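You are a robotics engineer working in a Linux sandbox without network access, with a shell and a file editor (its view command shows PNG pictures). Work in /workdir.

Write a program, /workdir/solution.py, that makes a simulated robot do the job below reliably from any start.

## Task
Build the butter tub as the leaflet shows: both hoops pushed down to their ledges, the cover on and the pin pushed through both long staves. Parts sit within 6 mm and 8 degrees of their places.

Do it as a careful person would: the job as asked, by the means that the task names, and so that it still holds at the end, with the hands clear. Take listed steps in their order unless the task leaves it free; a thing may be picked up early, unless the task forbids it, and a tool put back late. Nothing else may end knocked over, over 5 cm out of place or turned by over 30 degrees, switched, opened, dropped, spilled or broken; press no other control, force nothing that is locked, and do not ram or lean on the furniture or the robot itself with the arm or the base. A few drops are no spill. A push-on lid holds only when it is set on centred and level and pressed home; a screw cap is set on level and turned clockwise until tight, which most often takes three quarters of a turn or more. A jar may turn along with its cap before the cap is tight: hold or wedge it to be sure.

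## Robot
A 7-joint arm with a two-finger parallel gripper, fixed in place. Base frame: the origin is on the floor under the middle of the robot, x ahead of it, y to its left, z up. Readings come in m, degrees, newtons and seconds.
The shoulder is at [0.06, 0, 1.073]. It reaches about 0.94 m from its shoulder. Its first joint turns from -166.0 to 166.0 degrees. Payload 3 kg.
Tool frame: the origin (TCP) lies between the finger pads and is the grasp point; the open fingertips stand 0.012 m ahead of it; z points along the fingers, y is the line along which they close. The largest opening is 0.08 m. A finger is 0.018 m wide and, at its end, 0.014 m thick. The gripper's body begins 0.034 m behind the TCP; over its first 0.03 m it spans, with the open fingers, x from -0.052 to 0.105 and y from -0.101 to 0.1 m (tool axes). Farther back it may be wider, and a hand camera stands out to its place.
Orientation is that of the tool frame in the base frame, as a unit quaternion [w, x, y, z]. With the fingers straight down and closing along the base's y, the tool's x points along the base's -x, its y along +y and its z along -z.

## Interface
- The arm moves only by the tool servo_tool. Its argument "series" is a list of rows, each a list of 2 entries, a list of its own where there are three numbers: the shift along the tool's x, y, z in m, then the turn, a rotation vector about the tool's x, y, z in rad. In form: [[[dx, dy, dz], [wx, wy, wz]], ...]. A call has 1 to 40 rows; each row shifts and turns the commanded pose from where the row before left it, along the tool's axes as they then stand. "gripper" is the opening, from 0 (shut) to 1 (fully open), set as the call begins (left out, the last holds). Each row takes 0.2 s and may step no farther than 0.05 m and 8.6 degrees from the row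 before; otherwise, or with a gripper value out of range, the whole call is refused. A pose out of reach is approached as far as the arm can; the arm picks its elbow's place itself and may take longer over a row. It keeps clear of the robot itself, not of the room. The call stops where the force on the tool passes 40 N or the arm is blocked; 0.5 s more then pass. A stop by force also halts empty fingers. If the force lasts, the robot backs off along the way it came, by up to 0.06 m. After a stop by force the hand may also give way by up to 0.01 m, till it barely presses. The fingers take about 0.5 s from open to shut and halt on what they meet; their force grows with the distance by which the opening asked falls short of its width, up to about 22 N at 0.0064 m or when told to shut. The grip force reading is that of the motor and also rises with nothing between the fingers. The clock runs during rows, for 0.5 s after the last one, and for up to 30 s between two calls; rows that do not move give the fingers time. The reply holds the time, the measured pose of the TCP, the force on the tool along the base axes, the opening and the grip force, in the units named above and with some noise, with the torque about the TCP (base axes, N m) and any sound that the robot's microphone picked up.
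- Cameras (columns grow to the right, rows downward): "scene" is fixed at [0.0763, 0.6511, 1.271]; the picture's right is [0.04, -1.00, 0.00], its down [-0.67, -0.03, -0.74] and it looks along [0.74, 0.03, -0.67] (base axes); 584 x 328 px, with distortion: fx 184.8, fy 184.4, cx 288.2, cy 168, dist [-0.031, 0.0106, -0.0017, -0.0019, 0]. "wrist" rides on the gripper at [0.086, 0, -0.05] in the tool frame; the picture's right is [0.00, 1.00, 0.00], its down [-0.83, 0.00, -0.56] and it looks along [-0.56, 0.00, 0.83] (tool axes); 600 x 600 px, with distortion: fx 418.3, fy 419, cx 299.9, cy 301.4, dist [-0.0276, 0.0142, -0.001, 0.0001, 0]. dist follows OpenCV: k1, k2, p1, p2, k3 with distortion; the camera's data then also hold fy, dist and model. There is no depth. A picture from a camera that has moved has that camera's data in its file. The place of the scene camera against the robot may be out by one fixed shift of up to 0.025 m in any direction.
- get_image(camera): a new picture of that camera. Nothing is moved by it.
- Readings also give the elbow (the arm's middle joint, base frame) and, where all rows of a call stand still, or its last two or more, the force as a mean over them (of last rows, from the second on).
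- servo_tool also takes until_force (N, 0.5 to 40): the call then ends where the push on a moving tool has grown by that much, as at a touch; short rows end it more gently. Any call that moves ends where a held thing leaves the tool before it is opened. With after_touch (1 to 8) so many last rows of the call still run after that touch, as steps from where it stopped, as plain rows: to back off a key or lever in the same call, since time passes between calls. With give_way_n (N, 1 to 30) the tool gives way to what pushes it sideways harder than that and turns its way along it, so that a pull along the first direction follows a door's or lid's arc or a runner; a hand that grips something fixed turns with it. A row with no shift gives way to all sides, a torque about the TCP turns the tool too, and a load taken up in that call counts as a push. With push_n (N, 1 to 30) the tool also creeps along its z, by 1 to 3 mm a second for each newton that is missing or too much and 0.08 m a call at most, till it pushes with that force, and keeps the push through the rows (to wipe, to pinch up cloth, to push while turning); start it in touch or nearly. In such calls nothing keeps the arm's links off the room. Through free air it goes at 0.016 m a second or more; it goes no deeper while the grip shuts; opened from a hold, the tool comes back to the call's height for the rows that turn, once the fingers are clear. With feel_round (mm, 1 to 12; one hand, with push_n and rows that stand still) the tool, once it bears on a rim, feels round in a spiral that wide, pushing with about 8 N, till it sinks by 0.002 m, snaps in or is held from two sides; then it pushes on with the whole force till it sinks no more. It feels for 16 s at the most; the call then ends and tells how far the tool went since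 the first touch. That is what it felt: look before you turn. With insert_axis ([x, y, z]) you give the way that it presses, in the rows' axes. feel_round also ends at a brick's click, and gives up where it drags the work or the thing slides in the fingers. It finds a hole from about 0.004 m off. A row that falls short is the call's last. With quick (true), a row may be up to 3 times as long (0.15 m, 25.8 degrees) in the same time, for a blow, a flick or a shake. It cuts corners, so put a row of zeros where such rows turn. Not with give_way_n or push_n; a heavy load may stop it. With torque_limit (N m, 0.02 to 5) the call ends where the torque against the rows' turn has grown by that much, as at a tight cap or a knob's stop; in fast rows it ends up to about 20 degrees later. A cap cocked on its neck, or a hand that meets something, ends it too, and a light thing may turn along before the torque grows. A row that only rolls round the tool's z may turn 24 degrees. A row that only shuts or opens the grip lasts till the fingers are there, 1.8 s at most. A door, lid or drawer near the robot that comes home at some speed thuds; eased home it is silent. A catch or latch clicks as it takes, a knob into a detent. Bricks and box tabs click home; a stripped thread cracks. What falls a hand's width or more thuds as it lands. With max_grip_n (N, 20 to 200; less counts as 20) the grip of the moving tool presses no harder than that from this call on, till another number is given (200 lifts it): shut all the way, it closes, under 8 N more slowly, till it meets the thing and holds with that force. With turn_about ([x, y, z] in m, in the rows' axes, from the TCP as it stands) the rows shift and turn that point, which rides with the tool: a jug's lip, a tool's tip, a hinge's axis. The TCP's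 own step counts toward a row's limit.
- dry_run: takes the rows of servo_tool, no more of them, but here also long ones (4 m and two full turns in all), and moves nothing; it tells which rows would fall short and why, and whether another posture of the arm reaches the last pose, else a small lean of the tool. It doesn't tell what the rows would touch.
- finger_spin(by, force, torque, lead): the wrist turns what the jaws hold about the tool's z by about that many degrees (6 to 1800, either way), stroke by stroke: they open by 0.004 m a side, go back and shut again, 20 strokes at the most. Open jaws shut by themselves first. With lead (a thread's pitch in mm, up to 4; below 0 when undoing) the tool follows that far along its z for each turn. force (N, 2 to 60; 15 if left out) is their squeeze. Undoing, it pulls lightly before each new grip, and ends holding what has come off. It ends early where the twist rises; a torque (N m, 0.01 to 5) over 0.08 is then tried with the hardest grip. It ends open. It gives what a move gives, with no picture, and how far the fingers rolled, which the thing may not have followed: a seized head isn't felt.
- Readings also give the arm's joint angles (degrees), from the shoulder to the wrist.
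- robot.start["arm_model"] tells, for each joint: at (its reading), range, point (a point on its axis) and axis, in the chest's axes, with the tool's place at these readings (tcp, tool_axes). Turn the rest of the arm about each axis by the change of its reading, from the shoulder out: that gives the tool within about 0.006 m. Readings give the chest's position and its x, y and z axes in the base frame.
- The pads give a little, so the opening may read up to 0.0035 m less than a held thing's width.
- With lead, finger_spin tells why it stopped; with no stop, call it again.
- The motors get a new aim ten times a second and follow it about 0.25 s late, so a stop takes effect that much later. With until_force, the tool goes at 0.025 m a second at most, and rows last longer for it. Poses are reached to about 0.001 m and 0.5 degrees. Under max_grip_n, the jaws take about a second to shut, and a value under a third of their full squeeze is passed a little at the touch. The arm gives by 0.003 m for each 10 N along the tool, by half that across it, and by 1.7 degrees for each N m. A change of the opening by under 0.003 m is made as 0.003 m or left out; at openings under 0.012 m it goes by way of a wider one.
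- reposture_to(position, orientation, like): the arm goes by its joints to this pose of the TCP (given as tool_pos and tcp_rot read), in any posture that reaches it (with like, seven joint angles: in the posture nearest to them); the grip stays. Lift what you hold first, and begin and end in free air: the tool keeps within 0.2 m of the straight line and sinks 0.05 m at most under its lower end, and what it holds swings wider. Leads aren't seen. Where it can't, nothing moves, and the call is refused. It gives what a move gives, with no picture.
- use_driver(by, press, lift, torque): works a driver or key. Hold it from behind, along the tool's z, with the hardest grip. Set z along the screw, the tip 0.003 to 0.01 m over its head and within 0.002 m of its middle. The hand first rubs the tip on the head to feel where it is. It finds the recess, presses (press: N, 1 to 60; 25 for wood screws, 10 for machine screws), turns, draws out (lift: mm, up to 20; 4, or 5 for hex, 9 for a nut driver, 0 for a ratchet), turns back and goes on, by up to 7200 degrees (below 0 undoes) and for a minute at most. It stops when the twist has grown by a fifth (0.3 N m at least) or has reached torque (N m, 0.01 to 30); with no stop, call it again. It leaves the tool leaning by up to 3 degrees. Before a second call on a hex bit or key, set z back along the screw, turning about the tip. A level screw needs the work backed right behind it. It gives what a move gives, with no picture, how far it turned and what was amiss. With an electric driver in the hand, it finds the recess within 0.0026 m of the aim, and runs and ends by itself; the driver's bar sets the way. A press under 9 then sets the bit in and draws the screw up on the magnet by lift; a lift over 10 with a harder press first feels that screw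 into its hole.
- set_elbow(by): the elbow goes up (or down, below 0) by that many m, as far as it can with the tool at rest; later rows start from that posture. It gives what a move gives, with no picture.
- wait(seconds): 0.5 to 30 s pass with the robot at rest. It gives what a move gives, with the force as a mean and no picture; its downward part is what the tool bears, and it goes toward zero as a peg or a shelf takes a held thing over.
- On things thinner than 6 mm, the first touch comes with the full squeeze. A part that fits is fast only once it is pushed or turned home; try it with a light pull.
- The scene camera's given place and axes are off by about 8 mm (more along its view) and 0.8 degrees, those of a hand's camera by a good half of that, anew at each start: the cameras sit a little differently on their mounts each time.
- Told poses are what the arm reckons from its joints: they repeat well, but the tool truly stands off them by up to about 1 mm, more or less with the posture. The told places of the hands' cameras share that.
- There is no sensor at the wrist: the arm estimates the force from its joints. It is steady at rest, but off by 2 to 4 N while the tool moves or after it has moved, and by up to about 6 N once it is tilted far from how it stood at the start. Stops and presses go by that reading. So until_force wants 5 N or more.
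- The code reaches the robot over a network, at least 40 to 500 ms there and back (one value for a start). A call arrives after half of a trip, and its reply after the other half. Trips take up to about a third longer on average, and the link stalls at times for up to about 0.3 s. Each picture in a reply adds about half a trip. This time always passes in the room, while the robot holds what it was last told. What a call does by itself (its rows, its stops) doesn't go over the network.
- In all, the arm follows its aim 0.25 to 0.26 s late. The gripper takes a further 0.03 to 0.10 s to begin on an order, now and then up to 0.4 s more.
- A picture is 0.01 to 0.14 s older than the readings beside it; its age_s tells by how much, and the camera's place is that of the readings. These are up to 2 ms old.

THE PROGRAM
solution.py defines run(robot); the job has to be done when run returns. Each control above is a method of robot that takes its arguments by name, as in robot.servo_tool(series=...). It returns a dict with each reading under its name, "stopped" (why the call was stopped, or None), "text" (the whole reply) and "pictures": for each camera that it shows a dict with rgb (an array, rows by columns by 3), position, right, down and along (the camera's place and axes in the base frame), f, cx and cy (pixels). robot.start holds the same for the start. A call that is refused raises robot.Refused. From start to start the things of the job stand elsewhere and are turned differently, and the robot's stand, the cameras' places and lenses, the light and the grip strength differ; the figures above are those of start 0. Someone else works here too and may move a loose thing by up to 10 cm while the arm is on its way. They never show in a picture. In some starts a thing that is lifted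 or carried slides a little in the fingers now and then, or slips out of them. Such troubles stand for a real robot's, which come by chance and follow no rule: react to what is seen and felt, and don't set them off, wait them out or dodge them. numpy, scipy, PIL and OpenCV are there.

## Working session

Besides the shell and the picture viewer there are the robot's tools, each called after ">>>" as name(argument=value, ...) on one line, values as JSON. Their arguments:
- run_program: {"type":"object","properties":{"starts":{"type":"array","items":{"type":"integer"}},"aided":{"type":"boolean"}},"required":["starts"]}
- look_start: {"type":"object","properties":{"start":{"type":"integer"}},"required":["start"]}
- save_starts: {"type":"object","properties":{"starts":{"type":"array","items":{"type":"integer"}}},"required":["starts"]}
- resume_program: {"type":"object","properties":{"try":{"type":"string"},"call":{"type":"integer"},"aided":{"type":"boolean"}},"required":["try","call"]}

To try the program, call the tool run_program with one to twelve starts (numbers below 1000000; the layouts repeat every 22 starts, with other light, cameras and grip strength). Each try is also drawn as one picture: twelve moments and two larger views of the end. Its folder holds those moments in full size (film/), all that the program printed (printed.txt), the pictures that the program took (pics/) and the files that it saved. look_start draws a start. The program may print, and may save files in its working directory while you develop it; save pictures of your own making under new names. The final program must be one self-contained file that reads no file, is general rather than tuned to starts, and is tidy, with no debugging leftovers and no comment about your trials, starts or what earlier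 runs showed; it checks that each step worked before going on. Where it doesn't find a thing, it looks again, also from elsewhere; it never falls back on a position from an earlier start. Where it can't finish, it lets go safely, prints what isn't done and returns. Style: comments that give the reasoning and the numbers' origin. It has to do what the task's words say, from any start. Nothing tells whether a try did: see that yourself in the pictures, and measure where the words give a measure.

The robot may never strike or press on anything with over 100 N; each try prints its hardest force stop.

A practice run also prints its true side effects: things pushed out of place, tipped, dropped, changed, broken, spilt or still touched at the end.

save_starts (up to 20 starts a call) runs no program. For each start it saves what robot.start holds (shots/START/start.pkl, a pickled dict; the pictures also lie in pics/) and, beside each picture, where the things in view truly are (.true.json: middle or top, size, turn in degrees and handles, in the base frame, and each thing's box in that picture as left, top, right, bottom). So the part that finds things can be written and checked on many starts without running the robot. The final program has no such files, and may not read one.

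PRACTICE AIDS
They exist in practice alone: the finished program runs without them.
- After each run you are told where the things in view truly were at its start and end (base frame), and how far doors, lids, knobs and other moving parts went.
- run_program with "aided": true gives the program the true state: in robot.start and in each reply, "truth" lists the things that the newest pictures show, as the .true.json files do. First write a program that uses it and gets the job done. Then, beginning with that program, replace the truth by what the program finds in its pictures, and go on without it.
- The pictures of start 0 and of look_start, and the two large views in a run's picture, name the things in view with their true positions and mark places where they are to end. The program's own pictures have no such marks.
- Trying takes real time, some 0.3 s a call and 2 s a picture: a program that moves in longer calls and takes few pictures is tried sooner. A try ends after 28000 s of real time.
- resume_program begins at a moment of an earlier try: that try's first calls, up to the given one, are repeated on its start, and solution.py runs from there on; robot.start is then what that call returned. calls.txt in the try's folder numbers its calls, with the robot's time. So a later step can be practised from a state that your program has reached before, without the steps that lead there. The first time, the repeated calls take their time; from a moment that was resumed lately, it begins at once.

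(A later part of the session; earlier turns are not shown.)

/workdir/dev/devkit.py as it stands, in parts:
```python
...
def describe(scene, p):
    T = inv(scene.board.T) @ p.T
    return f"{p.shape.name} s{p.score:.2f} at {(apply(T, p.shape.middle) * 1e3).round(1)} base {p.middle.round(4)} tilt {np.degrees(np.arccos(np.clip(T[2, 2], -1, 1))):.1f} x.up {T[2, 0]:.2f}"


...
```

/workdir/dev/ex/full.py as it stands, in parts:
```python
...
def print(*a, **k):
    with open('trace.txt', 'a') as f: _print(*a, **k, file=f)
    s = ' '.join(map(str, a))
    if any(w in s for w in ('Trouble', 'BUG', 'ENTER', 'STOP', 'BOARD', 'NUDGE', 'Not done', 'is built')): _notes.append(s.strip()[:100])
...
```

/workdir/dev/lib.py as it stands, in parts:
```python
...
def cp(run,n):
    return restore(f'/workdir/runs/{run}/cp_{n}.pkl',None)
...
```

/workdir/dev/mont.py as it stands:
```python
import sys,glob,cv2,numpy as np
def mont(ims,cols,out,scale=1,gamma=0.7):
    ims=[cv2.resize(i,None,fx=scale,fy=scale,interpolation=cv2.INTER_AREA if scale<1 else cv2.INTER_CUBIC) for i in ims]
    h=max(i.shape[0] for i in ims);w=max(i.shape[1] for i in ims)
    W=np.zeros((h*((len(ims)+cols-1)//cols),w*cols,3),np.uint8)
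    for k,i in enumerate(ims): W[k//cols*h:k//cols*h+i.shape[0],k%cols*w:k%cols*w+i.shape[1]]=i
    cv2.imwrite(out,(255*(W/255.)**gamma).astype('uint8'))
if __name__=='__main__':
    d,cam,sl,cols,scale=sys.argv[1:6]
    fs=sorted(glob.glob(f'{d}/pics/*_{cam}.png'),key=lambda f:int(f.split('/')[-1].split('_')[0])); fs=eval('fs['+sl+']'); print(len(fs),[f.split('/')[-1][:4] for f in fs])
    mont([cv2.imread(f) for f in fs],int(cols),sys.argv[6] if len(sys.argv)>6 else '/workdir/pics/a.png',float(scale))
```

```bash
cd /workdir/dev && cat lib.py v.py t4.py; grep -n get_image /workdir/runs/052_start288/calls.txt | awk -F: '{print $2}' | awk '{print $1}' | tr '\n' ' ' | head -c 2500
```

```text
import glob,json,os,sys,time,pickle
os.environ.setdefault('OMP_NUM_THREADS','1'); os.environ.setdefault('OPENBLAS_NUM_THREADS','1')
for _f in sorted(glob.glob('/workdir/dev/src/*.py')):
    exec(compile(open(_f).read(),_f,'exec'))
from mont import mont
np.set_printoptions(precision=4,suppress=True,linewidth=170)
SCANS=['007_start0','007_start7']+['008_start%d'%s for s in (111,112,113,114,115,119,120,121,123,128)]
def load(run,mount=None,opening=0.08,only=None):
    mount=mount or Calibration(); out=[]; qs={}
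    if os.path.exists(f'/workdir/runs/{run}/q.txt'):
        m=picmap(run); qs={m[c]:(np.array(q)*DEG,g) for c,q,g in map(json.loads,open(f'/workdir/runs/{run}/q.txt')) if c in m}
    for f in sorted(glob.glob(f'/workdir/runs/{run}/pics/*_wrist.png'),key=lambda f:int(f.split('/')[-1].split('_')[0])):
        name=int(f.split('/')[-1].split('_')[0])
        if only is not None and name not in only: continue
        p=json.load(open(f[:-4]+'.json')); p['rgb']=cv2.imread(f)[...,::-1].copy()
        if name in qs: q,g=qs[name]
        else:
            q=postures(pose(Rotation.from_matrix(np.column_stack([p[k] for k in ("right","down","along")])).as_matrix(),p['position'])@inv(CAMERA)); q=q[0] if len(q) else np.zeros(7); g=opening
        v=View(p,mount,q,opening and g); v.name=name; out.append(v)
    return out
def views(run,cal,a,b):
    m=picmap(run); return load(run,cal,only=[m[c] for c in m if a<=c<=b])
def truth(run): return json.load(open(f'/workdir/runs/{run}/truth.json'))
COLS=[(0,255,255),(255,255,0),(255,0,255),(0,255,0),(0,0,255),(255,128,0),(0,128,255),(255,255,255),(128,255,128),(255,128,128)]
def draw(view,parts,scale=1,centre=None,half=None,lines=(),cover=True,labels=False):
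    if centre is None: o=np.zeros(2); size=view.size
    else: o=view.pixels(np.asarray(centre,float))-half; size=np.array([2*half,2*half])
    M=np.array([[scale,0,-o[0]*scale],[0,scale,-o[1]*scale]],float)
    im=cv2.warpAffine(np.uint8(cv2.transform(np.float32(view.colour),np.linalg.inv(COLOUR_MIX)/64).clip(0,255))[...,::-1].copy(),M,tuple(int(x) for x in size*scale),flags=cv2.INTER_CUBIC)
    def seg(a,b,c):
        a,b=[np.clip((view.pixels(x)-o)*scale*16,-1e6,1e6).astype(int) for x in (a,b)]
        for p,q in zip(a,b): cv2.line(im,tuple(p.tolist()),tuple(q.tolist()),c,1,cv2.LINE_AA,4)
    for k,p in enumerate(parts):
        i=seen(p,view,boxes_of([q for q in parts if q is not p and q.shape not in (BOARD,BOTTOM)]) if cover else NO_BOXES); s=p.shape
        d=s.along[i]*s.length[i,None]*0.3
        seg(apply(p.T,s.points[i]-d),apply(p.T,s.points[i]+d),COLS[k%10])
        if labels:
            u=(view.pixels(p.middle)-o)*scale
            if np.abs(u).max()<1e4: cv2.putText(im,str(k),(int(u[0]),int(u[1])),0,0.5,COLS[k%10],2)
    if len(lines): seg(lines[:,0],lines[:,1],(0,0,255))
    return im
def scan(r):
    off,tubT,bT,k=pickle.load(open(f'/workdir/runs/{r}/cal.pkl','rb')); m=Calibration(); m.mount=off
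    return load(r,m)[k:],Part(BOTTOM,tubT),Part(BOARD,bT)
def tcentre(p): return apply(p.T,(0.007,0,p.shape.height/2))
def compare(staves,T,verbose=True):
    T=[x for x in T if x['name'].endswith('stave')]; used=set(); out=[]
    for k,p in enumerate(staves):
        d=[norm(tcentre(p)-x['centre']) for x in T]; j=int(np.argmin(d)); x=T[j]
        tilt=np.degrees(np.arccos(p.T[2,2])); yaw=heading(p.T[:3,0])/DEG
        ok=d[j]<0.004 and x['name']==p.shape.name and abs(tilt-x['tilt'])<2.5
        if ok: used.add(j)
        out.append(f"{k}:{'ok' if ok else 'BAD'} {p.shape.name[0]} s{p.score:.2f} l{getattr(p,'lead',0):.2f} d{d[j]*1e3:.1f} t{tilt:.0f}/{x['tilt']}"+(f" g{p.gain:.0f} b{p.face[0]:.2f} c{p.face[1][0]:.0f},{p.face[1][1]/p.face[1][0]:.2f},{p.face[1][2]/p.face[1][0]:.2f}" if hasattr(p,'face') else ''))
    if verbose: print('  ',' | '.join(out if verbose==2 else [o for o,p in zip(out,staves) if 'BAD' in o or p.score<0.62]))
    miss=[x for j,x in enumerate(T) if j not in used]
    print('   missed',[(x['name'][0],x['centre'],x['tilt']) for x in miss])
SH={s.name:s for s in (SHORT,LONG,LIGHT_HOOP,DARK_HOOP,COVER,PIN,BOTTOM,BOARD)}
def ref(r): return [Part(SH[n],T) for n,T in pickle.load(open(f'/workdir/runs/{r}/ref.pkl','rb'))]
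def residuals(items,key):
    """items: (part, view, cover). key(point mm, along)->group; prints the shift of each group in the part's frame"""
    G={}
    for p,v,cov in items:
        f=matches(p,v,cov,3)
        if not f: continue
        i,P,n,off,cl,_=f; g=pull(v,P,n)@p.T[:3,:3]
        for k,gg,o,c in zip(i,g,off,cl):
            kk=key(p.shape.points[k]*1e3,p.shape.along[k])
            if kk is not None: G.setdefault(kk,[]).append(np.r_[gg,o,c])
    for k in sorted(G):
        A=np.array(G[k]); st,H=robust_step(A[:,:3]*1e-3,A[:,3],A[:,4],np.ones(3)*1,0.7)
        print(k,len(A),'clear %.2f'%A[:,4].mean(),st.round(2),'res %.2f'%np.median(np.abs(A[:,:3]*1e-3@st-A[:,3])[A[:,4]>0.5]) if (A[:,4]>0.5).any() else '')
def planim(b,lines=(),boxes=NO_BOXES,title='',k=430):
    im=np.full((int(.85*k),int(1.4*k),3),255,np.uint8); Bi=inv(b.T)
    px=lambda P:(np.c_[(P[:,0]+.7)*k,(0.55-P[:,1])*k]).astype(np.int32)
    col=lambda z:tuple(int(c) for c in cv2.applyColorMap(np.uint8([[np.clip(z/0.27*255+15,0,255)]]),cv2.COLORMAP_JET)[0,0])
    for tips in sorted(corners(boxes),key=lambda t:t[:,2].max()):
        X=apply(Bi,tips); cv2.polylines(im,[cv2.convexHull(px(X))],True,col(X[:,2].max()),1)
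    for l in lines:
        X=apply(Bi,l); u=px(X); cv2.line(im,tuple(u[0].tolist()),tuple(u[1].tolist()),col(X[:,2].mean()),1,cv2.LINE_AA)
    u=px(apply(Bi,SHOULDER[None]))[0]; cv2.circle(im,tuple(u.tolist()),int(.79*k),(200,200,200))
    cv2.putText(im,title,(5,15),0,0.5,(0,0,0)); cv2.rectangle(im,(0,0),(im.shape[1]-1,im.shape[0]-1),(0,0,0)); return im
exec(compile(open('/workdir/dev/devkit.py').read(),'devkit','exec'))
def cp(run,n):
    return restore(f'/workdir/runs/{run}/cp_{n}.pkl',None)
def picmap(run):
    calls=[int(l.split()[0]) for l in open(f'/workdir/runs/{run}/calls.txt') if 'get_image' in l]
    names=sorted(int(f.split('/')[-1].split('_')[0]) for f in glob.glob(f'/workdir/runs/{run}/pics/*_wrist.png'))
    names=[n for n in names if n>0]
    return dict(zip(calls[::-1],names[::-1]))
def pic(run,n,mount,opening=0.008):
    return load(run,mount,opening,only=[picmap(run)[n]])[0]
from lib import *
run=sys.argv[1]; m=picmap(run)
ims=[]
for c in sys.argv[2:]:
    im=cv2.imread(f'/workdir/runs/{run}/pics/{m[int(c)]:03d}_wrist.png'); cv2.putText(im,c,(5,25),0,0.8,(0,0,255),2); ims.append(im)
mont(ims,3,'/workdir/pics/a.png',1,0.75 if len(ims)>2 else 1)
from lib import *
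run='050_start284'
j=cp(run,677); s=j.scene
for p in s.loose: print(describe(s,p))
trap=[p for p in s.loose if norm((p.middle-s.tub.middle)[:2])<0.06][0]
for it in range(8):
    t=time.time()
    m=first(set_aside(s,p,s.tub.middle) for p in [trap]+[s.built[k] for k in (8,7,9,6,3,2,4,1,5,0) if k in s.built])
    print(round(time.time()-t,1), m and (describe(s,m.part),[k for k,p in s.built.items() if p is m.part],m.plan[0].width,m.plan[0].laden))
    if not m or m.part is trap: break
    s.forget(m.part); s.loose.append(m.part); m.part.T=m.end
2 7 11 14 17 20 23 26 29 32 35 38 41 44 48 52 55 58 61 64 67 70 73 76 79 83 86 91 94 97 100 103 106 109 112 115 118 121 124 129 135 138 141 147 150 153 156 159 162 165 168 171 176 179 182 185 188 191 194 197 200 203 206 209 212 215 218 221 227 230 233 236 239 242 245 248 253 256 259 262 265 268 271 274 277 284 291 294 300 303 306 309 312 317 324 330 337 342 348 355 358 364 367 370 373 376 380 387 391 397 400 403 406 411 415 422 425 430 434 437 440 443 446 449 452 455 462 469 475 478 481 489 492 496 503 508 514 517 521 528 533 540 545 551 558 563 569 572 575 579 582 586 589 592 595 598 601 604 607 610 614 621 626 632 635 639 646 651 657 660 663 667 670 675 682 688 694 699 705 712 717 723 726 729 734 738 745 752 759 767 770 774 781 787 793 796 799 803 808 815 822 828 831 837 840 846 853 859 864 870 876 882 889 895 901 904 907 910 913 920 927 930 935 944 947 952 961 964 969 976 981 984 990 993 997 1004 1007 1013 1016 1019 1022 1025 1028 1031 1034 1037 1040 1043 1046 1049 1052 1056 1059 1062 1065 1068 1071 1075 1078 1081 1084 1087 1093 1096 1099 1102 1105 1108 1111 1114 1117 1120 1123 1126 1129 1132 1135 1138 1142 1145 1148 1151 1154 1157 1160 1163 1166 1169 1172 1178 1181 1184 1187 1190 1193 1196 1199 1202 1205 1208 1211 1214 1217 1220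 1223 1226 1229 1232 1235 1238 1241 1244 1247 1250 1253 1256 1259 1263 1266 1269 1272 1275 1278 1281 1284 1287 1290 1293 1296 1299 1302 1305 1308 1312 1315 1318 1321 1324 1327 1330 1333 1336 1339 1342 1345 1348 1354 1357 1360 1363 1366 1369 1372 1375 1378 1381 1384 1387 1390 1393 1397 1404 1408 1411 1414 1417 1420 1423 1426 1429 1432 1435 1438 1441 1447 1450 1453 1456 1459 1462 1465 1468 1471 1474 1477 1480 1483 1486 1489 1492 1495 1498 1501 1504 1507 1510 1513 1516 1519 1522 1525 1528 1532 1535 1538 1541 1544 1547 1550 1553 1556 1559 1562 1565 1568 1571 1574 1579 1584 1588 1591 1594 1597 1600 1603 1606 1609 1612 1615 1618 1624 1627 1630 1633 1636 1639 1642 1645 1648 1651 1654 1657 1660 1663 1666 1669 1672 1675 1678 1681 1684 1687 1690 1693 1696 1699 1702 1705 1709 1712 1715 1718 1721 1724 1727 1730 1733 1736 1739 1742 1745 1748 1751 1754 1757 1761 1764 1767 1770 1773 1776 1779 1783 1786 1789 1792 1795 1798 1801 1804 1807 1810 1813 1816 1819 1822 1825 1828 1831 1834 1837 1842 1847 1850 1854 1857 1860 1863 1866 1869 1872 1875 1878 1881 1884 1890 1893 1896 1899 1902 1905 
```

```bash
cd /workdir/dev && python v.py 052_start288 1087 1093 1096 1099 1102 1105
```

```text
(no output)
```

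View /workdir/pics/a.png

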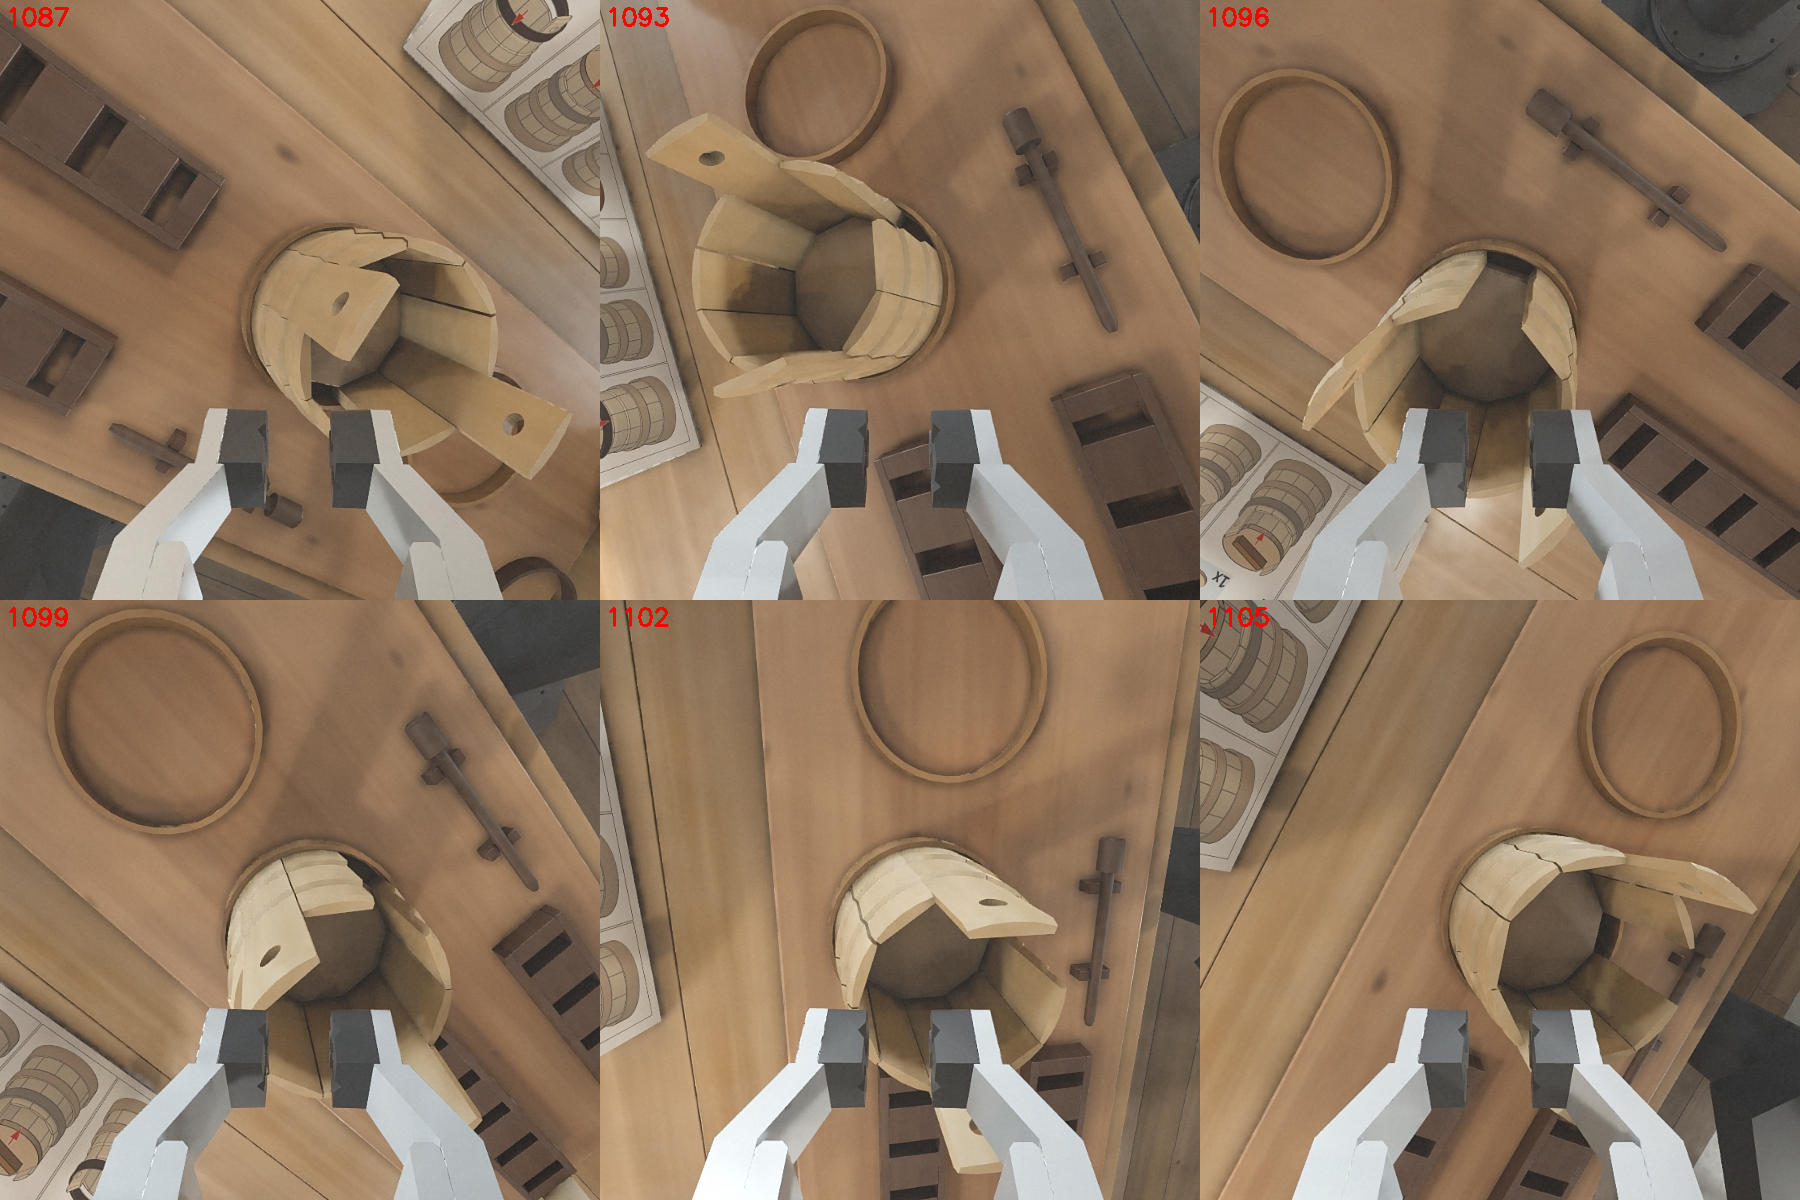

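```bash
cd /workdir/dev && cat devkit.py | head -120; cat > t4.py <<'E'
from lib import *
run='052_start288'
for n in (271,1019,1108):
    j=cp(run,n); s=j.scene
    print(n)
    for p in s.loose: print('  ',describe(s,p),round(p.score,2),round(p.lead,2))
E
python t4.py
```

```text
# ---- development only
import io, os, pickle, time, json
np.set_printoptions(precision=4, suppress=True, linewidth=170)
SH = {s.name: s for s in (SHORT, LONG, LIGHT_HOOP, DARK_HOOP, COVER, PIN, BOTTOM, BOARD)}


Mount = Calibration


class Counted:
    def __init__(self, robot, n=0):
        self.r, self.n, self.start, self.Refused, self.last, self.truth = robot, n, robot.start, robot.Refused, robot.start, {}

    def __getattr__(self, name):
        f = getattr(self.r, name)

        def g(**kw):
            out = f(**kw)
            self.n += 1
            if name == 'get_image': open('q.txt', 'a').write(json.dumps([self.n, self.last['joint angles'], self.last['finger_gap']]) + '\n')
            if name == 'get_image' and out.get('truth'):
                self.truth[self.n] = out['truth']; open('truth.txt', 'a').write(json.dumps([self.n, out['truth']]) + '\n')
            self.last = out if 'clock' in out else self.last
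            return out
        return g


class Saver(pickle.Pickler):
    def persistent_id(self, o):
        if isinstance(o, Shape) and o.name in SH: return ('shape', o.name)
        if isinstance(o, Counted): return ('robot', '')
        if isinstance(o, View): return ('view', '')
        if isinstance(o, type) and o.__name__ in globals() and globals()[o.__name__] is o and o.__module__ == Shape.__module__: return ('class', o.__name__)


def checkpoint(obj, robot, name=''):
    with open(f'cp_{robot.n}.pkl', 'wb') as f:
        Saver(f, 2).dump(obj)
    print('checkpoint', robot.n, name, 't=%.0f' % robot.last['clock'], 'cpu=%.0f' % time.process_time())


def restore(path, robot):
    class Loader(pickle.Unpickler):
        def persistent_load(self, k):
            return {'shape': lambda: SH[k[1]], 'robot': lambda: robot, 'view': lambda: None, 'class': lambda: globals()[k[1]]}[k[0]]()
    job = Loader(open(path, 'rb')).load()
    for k, v in (('phantoms', []), ('rounds', 0), ('misses', []), ('slides', [])): job.scene.__dict__.setdefault(k, v)
    job.scene.slides = [x if isinstance(x, tuple) else (np.eye(4), x) for x in job.scene.slides]
    for p in job.scene.parts():
        for k, v in (('doubts', 0), ('stuck', False)): p.__dict__.setdefault(k, v)
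    if 'mount' in job.arm.__dict__:
        job.arm.calibration = c = job.arm.__dict__.pop('mount'); c.mount, c.joints = c.offset, np.zeros(7); job.arm.error = np.eye(4)
    return job


def describe(scene, p):
    T = inv(scene.board.T) @ p.T
    return f"{p.shape.name} s{p.score:.2f} at {(apply(T, p.shape.middle) * 1e3).round(1)} base {p.middle.round(4)} tilt {np.degrees(np.arccos(np.clip(T[2, 2], -1, 1))):.1f} x.up {T[2, 0]:.2f}"


def err(arm, T):
    return f"err {((arm.T[:3, 3] - T[:3, 3]) * 1e3).round(2)} {(to_rotvec(arm.T[:3, :3] @ T[:3, :3].T) / DEG).round(2)} F {arm.force.round(1)} gap {arm.opening * 1e3:.1f} {arm.stopped}"


def trace(robot):
    """Log the main steps without any debugging in the program proper."""
    def t(): return '[%d t%.0f c%.0f]' % (robot.n, robot.last['clock'], time.process_time())
    def loc(scene, T, shape):
        m = apply(inv(scene.board.T) @ T, shape.middle) * 1e3
        return '(%.0f,%.0f,%.0f)' % tuple(m)
    def dT(A, B):
        D = inv(A) @ B
        return f"{(D[:3, 3] * 1e3).round(1)} {(to_rotvec(D[:3, :3]) / DEG).round(1)}"
    def wrap(cls, name, before=None, after=None):
        f = getattr(cls, name)
        def g(self, *a, **k):
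            ctx = before(self, *a, **k) if before else None
            out = f(self, *a, **k)
            if after: after(self, ctx, out, *a, **k)
            return out
        setattr(cls, name, g)
    def b_make(job, move, goals):
        pl = move.plan[1].place if move.plan else None
        print(t(), 'MOVE', move.part.shape.name, loc(job.scene, move.part.T, move.part.shape), 'up', move.part.T[2, :3].round(2), '->', 'NUDGE' if move.step is not None else 'slide %.0f' % (to_rotvec(move.motions[-1, :3, :3])[2] / DEG) if pl is None else getattr(pl.name, 'name', pl.name), loc(job.scene, move.end, move.part.shape), 'c%.1f' % total_cost(move.plan))
    wrap(Job, 'make', b_make)
    wrap(Hand, 'take', lambda h, p, hold, v: print('  take w%.0f' % (hold.width * 1e3), 'at', (hold.grasp[:3, 3] * 1e3).round(0), 'way', hold.grasp[:3, 2].round(2), 'down %.2f' % (hold.T @ hold.grasp)[2, 2], 'shallow' * int(hold.shallow)))
    wrap(Arm, 'feel', None, lambda a, c, out, *g, **k: (a.stopped or out > 1.5e-3) and print('   feel short %.1f F' % (out * 1e3), a.force.round(1), str(a.stopped)[:50]))
    wrap(Hand, 'glance', None, lambda h, c, out, p, v: print('   glance', (apply(out, p.middle) - p.middle).round(4) * 1e3))
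    wrap(Hand, 'measure', lambda h: h.grip, lambda h, c, out: print('   ' + t(), 'in hand gap %.1f' % (h.arm.opening * 1e3), bool(out), dT(c, h.grip)))
    wrap(Scene, 'update', lambda s, p, *a: p.T, lambda s, c, out, p, v, *a: (not out or p not in s.built.values() or p.shape not in STAVES or np.any(np.greater(apart(c, p.T), (0.002, 0.025)))) and print('   update', p.shape.name, out, 's%.2f' % p.score, len(v), dT(c, p.T)))
    wrap(Scene, 'refit_tub', lambda s, *a: s.tub.T, lambda s, c, out, *a: print('   tub', out, 's%.2f' % s.tub.score, dT(c, s.tub.T)))
    wrap(Scene, 'refit_board', lambda s, *a: s.board.T, lambda s, c, out, *a: c is not s.board.T and print('   BOARD moved', dT(c, s.board.T)))
    wrap(Scene, 'recalibrate', None, lambda s, c, out, v: print('CAL', (s.arm.calibration.mount[:3, 3] * 1e3).round(1), (to_rotvec(s.arm.calibration.mount[:3, :3]) / DEG).round(2), (s.arm.calibration.joints / DEG).round(2), s.tub.T[:3, 3], 's%.2f %.2f' % (rate(s.tub, v).score, rate(s.board, v).score)))
    wrap(Scene, 'search', None, lambda s, c, out, v: print(t(), 'SEARCH', len(v), 'missing', {k.name: s.missing(k) for k in KIT if s.missing(k)}, 'strays', len(s.strays), versus(s, len(v))))
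    def versus(s, n):
        T = {(x['name'], tuple(np.round(x['centre'], 2))): x for k in sorted(robot.truth)[-n:] for x in robot.truth[k] if 'board' not in x['name'] and 'leaflet' not in x['name']}
        P = s.parts(s.board, s.leaflet)
        def same(x, p): return p.shape.name.split()[-1] in x['name'] and (p.shape not in STAVES + HOOPS or p.shape.name == x['name']) and norm(p.middle - x['centre']) < 0.006
        return 'UNSEEN %s' % [(x['name'], (apply(inv(s.board.T), x['centre']) * 1e3).round().tolist(), x['tilt']) for x in T.values() if not any(same(x, p) for p in P)] + ' UNTRUE %s' % [describe(s, p) for p in P if T and n > 12 and not any(same(x, p) for x in T.values())]
    def tops(s):
        return ' '.join('%d:%.2f(%.1f,%.1f)' % (k, p.score, *(apply(inv(groove_place(s, k).T) @ p.T, p.shape.height * UP)[:2] * 1e3)) for k, p in sorted((k, p) for k, p in s.built.items() if p.shape in STAVES))
    wrap(Scene, 'review_tub', None, lambda s, c, out, *a: print('  TUB doubt', out, tops(s)))
    wrap(Hand, 'push_hoop', None, lambda h, c, out, shape, sides: print('  ' + t(), 'PUSH', shape.name, sides[0], None if out is None else round(out * 1e3, 1)))
    wrap(Hand, 'enter', None, lambda h, c, out, *a: out or print('  ' + t(), 'ENTER FAILED'))
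    saved = [0]
    def save(j, c, out):
        if saved[0] != robot.n: checkpoint(j, robot)
        saved[0] = robot.n
    wrap(Job, 'recover', None, save)
    wrap(Hand, 'straighten', lambda h, p, pl: print('  STRAIGHTEN', pl.name, dT(pl.T, p.T)))
    wrap(Arm, 'call', None, lambda a, c, out, ctl, aim, **k: a.stopped and 'changed b' not in str(a.stopped) and print('  ' + t(), 'STOP', ctl, a.force.round(1), a.stopped))
    count = [0]
    @contextmanager
    def rep():
        try: yield
        except Trouble as e:
            print(t(), 'Trouble:', e); count[0] += 1
        except Exception:
            import traceback; print(t(), 'BUG', traceback.format_exc())
    globals()['reported'] = rep
271
   light hoop s0.80 at [186.7 -20.    8.4] base [0.5706 0.2502 0.7382] tilt 0.1 x.up 0.00 0.8 0.0
   dark hoop s0.78 at [ 390.9 -158.     9. ] base [0.6174 0.0083 0.7387] tilt 0.3 x.up 0.00 0.78 0.0
   cover s0.70 at [433.1  36.3  15. ] base [0.7847 0.1158 0.7447] tilt 11.7 x.up 0.15 0.7 0.0
   short stave s0.91 at [-439.2 -136.2    2.4] base [0.0458 0.6106 0.7324] tilt 94.0 x.up -0.90 0.91 0.52
   short stave s0.82 at [-162.5  -46.9   24.1] base [0.3046 0.478  0.7541] tilt 85.9 x.up 0.94 0.82 0.86
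   short stave s0.74 at [-201.7   74.8    6.4] base [0.363  0.5918 0.7364] tilt 94.0 x.up -0.99 0.74 0.56
   short stave s0.85 at [-361.9  102.     5.8] base [0.2689 0.7244 0.7359] tilt 97.1 x.up -0.99 0.85 0.5
   long stave s0.75 at [-401.6  -55.4    4.5] base [0.1296 0.6411 0.7346] tilt 93.9 x.up -0.99 0.75 0.61
   short stave s0.71 at [-281.2  -57.    62.3] base [0.2136 0.5548 0.7923] tilt 0.0 x.up 0.00 0.71 0.88
   long stave s0.71 at [-375.3    5.1   89.8] base [0.1909 0.6653 0.8198] tilt 0.1 x.up -0.00 0.71 1.12
   short stave s0.78 at [-403.6   59.1   62.3] base [0.2091 0.7234 0.7923] tilt 0.2 x.up -0.00 0.78 0.74
   short stave s0.88 at [-169.8  -95.3   26.5] base [0.2653 0.449  0.7565] tilt 70.3 x.up 0.94 0.88 0.98
   long stave s0.49 at [198.  220.1  10.8] base [0.7483 0.412  0.7407] tilt 89.1 x.up 0.61 0.49 0.12
   pin s0.82 at [ -14.6 -160.    17.2] base [0.3293 0.2935 0.747 ] tilt 90.1 x.up -1.00 0.82 0.0
1019
   light hoop s0.80 at [186.7 -20.    8.4] base [0.5706 0.2502 0.7382] tilt 0.1 x.up 0.00 0.8 0.0
   dark hoop s0.78 at [ 390.9 -158.     9. ] base [0.6174 0.0083 0.7387] tilt 0.3 x.up 0.00 0.78 0.0
   cover s0.70 at [433.1  36.3  15. ] base [0.7847 0.1158 0.7447] tilt 11.7 x.up 0.15 0.7 0.0
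   long stave s0.49 at [198.  220.1  10.8] base [0.7483 0.412  0.7407] tilt 89.1 x.up 0.61 0.49 0.12
   pin s0.83 at [ -14.2 -158.7   16.8] base [0.3304 0.2941 0.7467] tilt 90.1 x.up -1.00 0.83 0.0
1108
   light hoop s0.77 at [186.9 -18.5   8.4] base [0.5718 0.2511 0.7382] tilt 0.1 x.up 0.00 0.77 0.0
   dark hoop s0.80 at [ 391.1 -156.2    8.8] base [0.6189 0.0094 0.7385] tilt 0.2 x.up -0.00 0.8 0.0
   cover s0.68 at [434.3  38.   14.9] base [0.7867 0.1162 0.7446] tilt 11.3 x.up 0.14 0.68 0.0
   long stave s0.57 at [196.2 220.1  11. ] base [0.747  0.4133 0.7409] tilt 90.1 x.up 0.62 0.57 0.12
   pin s0.77 at [ -14.  -158.9   16.9] base [0.3305 0.2939 0.7468] tilt 90.0 x.up -1.00 0.77 0.0
```

```bash
cd /workdir/dev && cat src/90_job.py src/84_plans.py
```

```text
# ------------------------------------------------------------------ the job


class Job:
    def __init__(self, robot):
        self.arm = Arm(robot)
        self.scene = Scene(self.arm)
        self.hand = Hand(self.scene)

    def make(self, move, goals):
        """Make a planned move from what a close look shows. Gives the place that the part went to, if it was carried."""
        scene, hand, part = self.scene, self.hand, move.part
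        views = scene.check(part)
        if move.plan is None:
            return hand.slide(move, views) if move.step is None else hand.nudge(move, views)
        place = move.plan[1].place
        places = [goal for goal in goals if goal.name == place.name] or [place]
        move = carry(scene, part, places)
        if not move:
            raise Trouble(f"seen closely, the {part.shape.name} cannot be taken as planned")
        scene.forget(part)      # if it stood in the tub, its place is empty from now on
        scene.loose.append(part)
        hand.take(part, move.plan[0], views)
        return hand.put(places)

    def at_a_loss(self, shape):
        """With no move to make, look closely at the parts of this kind, for they may be false finds, and then everywhere."""
        self.scene.slides = self.scene.slides[-1:]
        for part in [p for p in self.scene.loose if p.shape is shape]:
            part.failed, part.stuck = part.failed[-1:], True
            self.scene.check(part)
        self.scene.look_everywhere()
        self.scene.look_round(self.scene.tub.middle)
        raise Trouble(f"no {shape.name} can be taken")

    def recover(self):
        """After a trouble, what the hand holds is put somewhere safe, and the tub is looked at anew."""
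        scene, hand = self.scene, self.hand
        hand.back_out()
        if not hand.part:
            return
        for choose in (stations, lying_places):
            if hand.part:
                places = choose(scene, hand.part)
                for place in places:
                    place.cost += 10 * norm(place.T[:3, 3] - hand.part.middle)
                with reported():
                    hand.put(places)
        if hand.part:
            hand.put_anyhow()
        if any(map(scene.missing, STAVES)):     # what was in the way may be a lost stave
            scene.look_round(scene.tub.middle)
        self.check_tub()

    def check_tub(self):
        """Look whether the staves stand in their places; in doubt, look again from all sides."""
        scene = self.scene
        scene.sort_out()
        views = scene.look_into_tub()
        doubtful = scene.review_tub(views, 0.3) and LIGHT_HOOP not in scene.built
        if doubtful or not all(scene.update(scene.built[shape], views) for shape in (COVER, PIN) if shape in scene.built):
            scene.look_round(scene.tub.middle)
        scene.sort_out()

    def straighten_staves(self):
        """A stave that leans inward by over 2.5 degrees is in its neighbour's way, so it is set upright."""
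        scene = self.scene
        for k, stave in scene.built.items():
            place = groove_place(scene, k, 0.7)
            if apply(inv(place.T) @ stave.T, stave.shape.height * UP)[0] < -0.045 * stave.shape.height:
                self.hand.straighten(stave, place)

    def next_stave(self):
        """One move toward the next stave of the leaflet."""
        scene = self.scene
        empty = [k for k in ORDER if k not in scene.built]
        shape = stave_for(empty[0])
        goals = [place for k in (empty[:1] if shape is SHORT else empty) if stave_for(k) is shape
                 for place in groove_places(scene, k)]
        move = clearing_move(scene) or dismantling_move(scene) or next_move(scene, shape, goals) or self.at_a_loss(shape)
        from_tub = move.part in scene.built.values()
        place = self.make(move, goals)
        if from_tub:        # a fallen stave may have leaned on it
            scene.look_round(scene.tub.middle)
        elif place and place.name is not None:
            self.check_tub()
            self.straighten_staves()

    def fit_part(self, shape):
        """One move toward putting a hoop, the cover or the pin on the tub."""
        scene = self.scene
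        if shape is PIN:
            scene.look_at_holes()
        goals = final_places(scene, shape)
        if self.make(next_move(scene, shape, goals) or self.at_a_loss(shape), goals) in goals:
            self.check_tub()

    def push_hoop(self, shape):
        """A hoop that is pushed on one side locks, so it is pushed from four sides in turn, till it is felt on its ledge on all."""
        scene, heights = self.scene, []
        for sides in 3 * [(234, 252, 270), (54, 72, 90), (306, 288, 270), (126, 108, 90)]:
            heights.append(self.hand.push_hoop(shape, sides))
            felt = [height for height in heights[-4:] if height is not None]
            if len(heights) >= 4 and felt and max(felt) < 2.5 * MM:
                break
        else:
            raise Trouble(f"the {shape.name} does not go down to its ledge")
        if max(felt) < -4 * MM:
            scene.forget(scene.built[shape])
            scene.look_round(scene.tub.middle)
            raise Trouble(f"the {shape.name} is not on the tub")
        scene.pushed.add(shape)
        for k in range(10):
            scene.built[k].T = groove_place(scene, k, HOOPED_LEAN).T
        self.check_tub()

    def steps_left(self):
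        """What the leaflet still asks for, in its order: the words for each step and the way to get on with it."""
        scene = self.scene
        steps = [("finding the parts", scene.survey, self.scene.surveyed),
                 ("the staves", self.next_stave, all(k in scene.built for k in range(10)))]
        for shape in HOOPS + (COVER, PIN):
            steps.append((f"putting the {shape.name} on", partial(self.fit_part, shape), shape in scene.built))
            if shape in HOOPS:
                steps.append((f"pushing the {shape.name} down", partial(self.push_hoop, shape), shape in scene.pushed))
        return [(words, step) for words, step, done in steps if not done]

    def build(self):
        """The job takes some 30 moves. It is given up after 200, or after 30 without progress."""
        best, idle = np.inf, 0
        for _ in range(200):
            left = self.steps_left()
            still = len(left) - len(self.scene.built)
            best, idle = min(best, still), (idle + 1) * (still >= best)
            if not left or idle > 30:
                break
            with reported():
                left[0][1]()
            with reported():
                self.recover()


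@contextmanager
def reported():
    """Whatever goes wrong in a step is told, and the job goes on from a new look."""
    try:
        yield
    except Exception as trouble:
        print(f"{type(trouble).__name__}: {trouble}.")


def run(robot):
    job = Job(robot)
    job.build()
    with reported():
        job.hand.withdraw()
    left = [words for words, _ in job.steps_left()]
    print(f"Not done: {', '.join(left)}." if left else "The tub is built.")
# ------------------------------------------------------------------ choosing the next move


@dataclass
class Move:
    """A part to be carried by a plan (the holds to take it and to set it down), slid by a run of motions, or pushed by a step."""

    part: Part
    end: np.ndarray
    plan: list = None
    motions: np.ndarray = None
    sinks: bool = False
    step: np.ndarray = None


@contextmanager
def supposing(part, T):
    actual, part.T = part.T, T
    try:
        yield
    finally:
        part.T = actual


def carry(scene, part, places, then=None, extra=NO_BOXES):
    """The best move of the part to one of the places after which then() holds. With places None, any way to take it."""
    obstacles = np.concatenate([scene.obstacles(part), extra])
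    starts, grasps = picks(part, scene.parts(part), obstacles)
    if not starts or places is None:
        plan = cheapest([starts], obstacles)
        return plan and Move(part, part.T, plan)
    ends = drops(part.shape, grasps, places() if callable(places) else places, obstacles)
    for _ in range(5):
        plan = cheapest([starts, ends], obstacles)
        if not plan:
            break
        with supposing(part, plan[1].T):
            good = then is None or then()
        laden = np.concatenate([hand_boxes(plan[0].width), placed(inv(plan[0].grasp), part.shape.boxes)])
        if good and route(plan[0].q_laden, plan[1].q_laden, laden, obstacles) is not None:
            return Move(part, plan[1].T, plan)
        # Where only the way is lacking, the place is still tried with the hand standing otherwise.
        ends = [hold for hold in ends if not close_to(hold.T, plan[1].T, 0.02, 20 * DEG)
                or good and apart(hold.grasp, plan[1].grasp)[1] > 20 * DEG]
    return None


def lies(part):
    return part.shape is COVER or (part.shape not in HOOPS and abs(part.T[2, 2]) < 0.5)


def among(T, poses):
    return any(close_to(T, other, 0.015, 14 * DEG) for other in poses)


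def slide(scene, part, then):
    """The shortest slide of a lying part after which then() holds.

    A stave that leans on its side, by over 27 degrees, would tip when pressed, so it is pushed if that can be done.
    """
    push = part.shape in STAVES and abs(part.T[2, 1]) > 0.45 and nudge(scene, part)
    if push:
        return push
    refused = [end for _, end in scene.slides]
    for motions, end, sinks in slides(scene, part) if lies(part) else ():
        if len(refused) > len(scene.slides) + 60:
            break
        if not among(end, refused):
            with supposing(part, end):
                good = then()
            if good and sliding_path(scene, part, motions):
                return Move(part, end, motions=motions, sinks=sinks)
            refused.append(end)
    return None


def nudge(scene, part):
    """The best push for a lying part. It is less sure in its outcome than a slide, but also moves a part that is wedged."""
    for step in nudges(scene, part)[:20] if lies(part) else ():
        end = shifted(part.T, step)
        if not among(end, [end for _, end in scene.slides]) and nudging_path(scene, part, step):
            return Move(part, end, step=step)
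    return None


def stations(scene, part):
    """Where a part can wait: a stave in a slot, the others on the board."""
    return slot_places(scene, part) if part.shape in STAVES else lying_places(scene, part)


def first(moves):
    return next(filter(None, moves), None)


def uppermost(parts):
    return sorted(parts, key=lambda p: 0.02 * len(p.failed) - p.middle[2])


def moves_toward(scene, parts, goals):
    """Ever longer ways to bring one of the parts to a goal; the first move of each, or None."""
    def ready(part):
        return carry(scene, part, goals)

    def nearly_ready(part):
        return carry(scene, part, lambda: goals + stations(scene, part))

    for part in parts:
        yield ready(part)
    for part in parts:
        yield carry(scene, part, lambda: stations(scene, part), lambda: ready(part))
    for part in (p for p in parts if p.shape in STAVES and not nearly_ready(p)):
        yield carry(scene, part, lambda: lying_places(scene, part), lambda: nearly_ready(part))


def set_aside(scene, part, avoid, then=None):
    """A move that takes a part well away from a point."""
    def away(places):
        for place in places:
            place.cost += 2 * np.exp(-norm((place.T[:3, 3] - avoid)[:2]) / 0.12)
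        return [place for place in places if norm((apply(place.T, part.shape.middle) - part.middle)[:2]) > 0.03]

    return ((part.shape in STAVES and carry(scene, part, lambda: away(slot_places(scene, part)), then))
            or carry(scene, part, lambda: away(lying_places(scene, part, [avoid])), then))


def neighbours(scene, part, reach=0.14):
    """The loose parts round a part, the nearest first; those that were moved before come later."""
    near = [(gaps(part.boxes, other.boxes, reach).min(), other) for other in scene.loose if other is not part]
    return [other for gap, other in sorted(near, key=lambda n: n[0] + 0.04 * n[1].shoves)
            if gap < reach and other.shoves < 3]


def shove(scene, other, part, then=None):
    move = set_aside(scene, other, part.middle, then)
    other.shoves += bool(move)
    return move


def making_room(scene, part, wanted):
    """A move for a neighbour without which wanted() would find a move for the part."""
    for other in neighbours(scene, part)[:4]:
        with supposing(other, shifted(other.T, UP)):
            helps = wanted()
        move = helps and shove(scene, other, part, wanted)
        if move:
            return move
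    return None


def openness(scene, part):
    """How far a part lies from the tall things, less how far it lies beyond easy reach."""
    tall = np.concatenate([finished_tub(scene), boxes_of(filter(None, [scene.leaflet]))])
    return min(point_gaps(part.middle[None], tall).min(), 0.2) - max(0, out_from_shoulder(part.middle) - 0.7)


def moves_to_free(scene, parts):
    """Moves that let the hand get at one of the parts: by sliding or pushing it, or by taking its neighbours away."""
    def freeing_slide(part):
        return slide(scene, part, lambda: carry(scene, part, None))

    def slide_to_the_open(part):
        before = openness(scene, part)
        return slide(scene, part, lambda: openness(scene, part) > before + 0.015)

    shut_in = [part for part in parts if not carry(scene, part, None)] or parts
    for part in shut_in:        # after two slides that have left it where it was, pushes and slides take turns
        in_vain = sum(among(part.T, [start]) for start, _ in scene.slides)
        if in_vain and in_vain % 2 == 0:
            yield nudge(scene, part)
    for part in shut_in:
        yield making_room(scene, part, partial(carry, scene, part, None))
    for part in shut_in:
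        for other in neighbours(scene, part, 2 * MM):
            if other.middle[2] > part.middle[2]:
                yield shove(scene, other, part)
        yield freeing_slide(part)
    for part in shut_in:
        yield making_room(scene, part, partial(freeing_slide, part))
    for part in shut_in:
        for other in neighbours(scene, part):
            if other.middle[2] > scene.floor + 0.04 or other in neighbours(scene, part, 0.04):
                yield shove(scene, other, part)
    for part in shut_in:
        for other in neighbours(scene, part, 0.05):
            yield freeing_slide(other)
    yield from map(slide_to_the_open, shut_in)
    for part in shut_in + [other for part in shut_in for other in neighbours(scene, part, 0.01)]:
        yield nudge(scene, part)


def next_move(scene, shape, goals):
    """The next move toward one of the goals, or None. Where the hand has no room there, it is made, or the margins are cut."""
    def has_room(*without):
        obstacles = scene.obstacles(*without)
        return cheapest([drops(shape, grasps_of(shape), goals, obstacles)], obstacles)

    parts = uppermost(p for p in scene.loose if p.shape is shape)
    move = first(moves_toward(scene, parts, goals))
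    if not move and not has_room():
        if has_room(*scene.loose):
            return first(set_aside(scene, other, scene.tub.middle, has_room) for other in neighbours(scene, scene.tub, 0.2))
        for goal in goals:
            goal.squeeze = 2.5 * MM
        if not has_room():
            return None
        move = first(moves_toward(scene, parts, goals))
    return move or first(moves_to_free(scene, parts))


def clearing_move(scene):
    """A move for a part that the tub's staves would touch, or would shut in, while there is still room to get at it."""
    tub = finished_tub(scene)

    def stays_free(part):
        return gaps(part.boxes, tub).min() > 0.025 and carry(scene, part, None, extra=tub)

    def way_clear(part, near):
        then = partial(stays_free, part)
        return set_aside(scene, part, scene.tub.middle, then) or (near and slide(scene, part, then))

    for part in uppermost(p for p in scene.loose if p.shoves < 3):
        gap = gaps(part.boxes, tub, 0.15).min()
        if gap < 0.15 and not stays_free(part):
            move = way_clear(part, gap < 0.05)
            part.shoves += bool(move)
            move = move or (gap < 0.05 and making_room(scene, part, partial(way_clear, part, True)))
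            if move:
                return move
    return None


def dismantling_move(scene):
    """A move for a stave that has fallen into the tub or is shut in by it. Till there is one, the tub's staves go back to the racks."""
    middle = scene.tub.middle
    for part in scene.loose:
        if part.shape in STAVES and norm((part.middle - middle)[:2]) < (0.2 if part.stuck else 0.07):
            return (set_aside(scene, part, middle) or part.stuck and slide(scene, part, partial(carry, scene, part, None))
                    or first(set_aside(scene, scene.built[k], middle) for k in ORDER[::-1] if k in scene.built))
    return None
```

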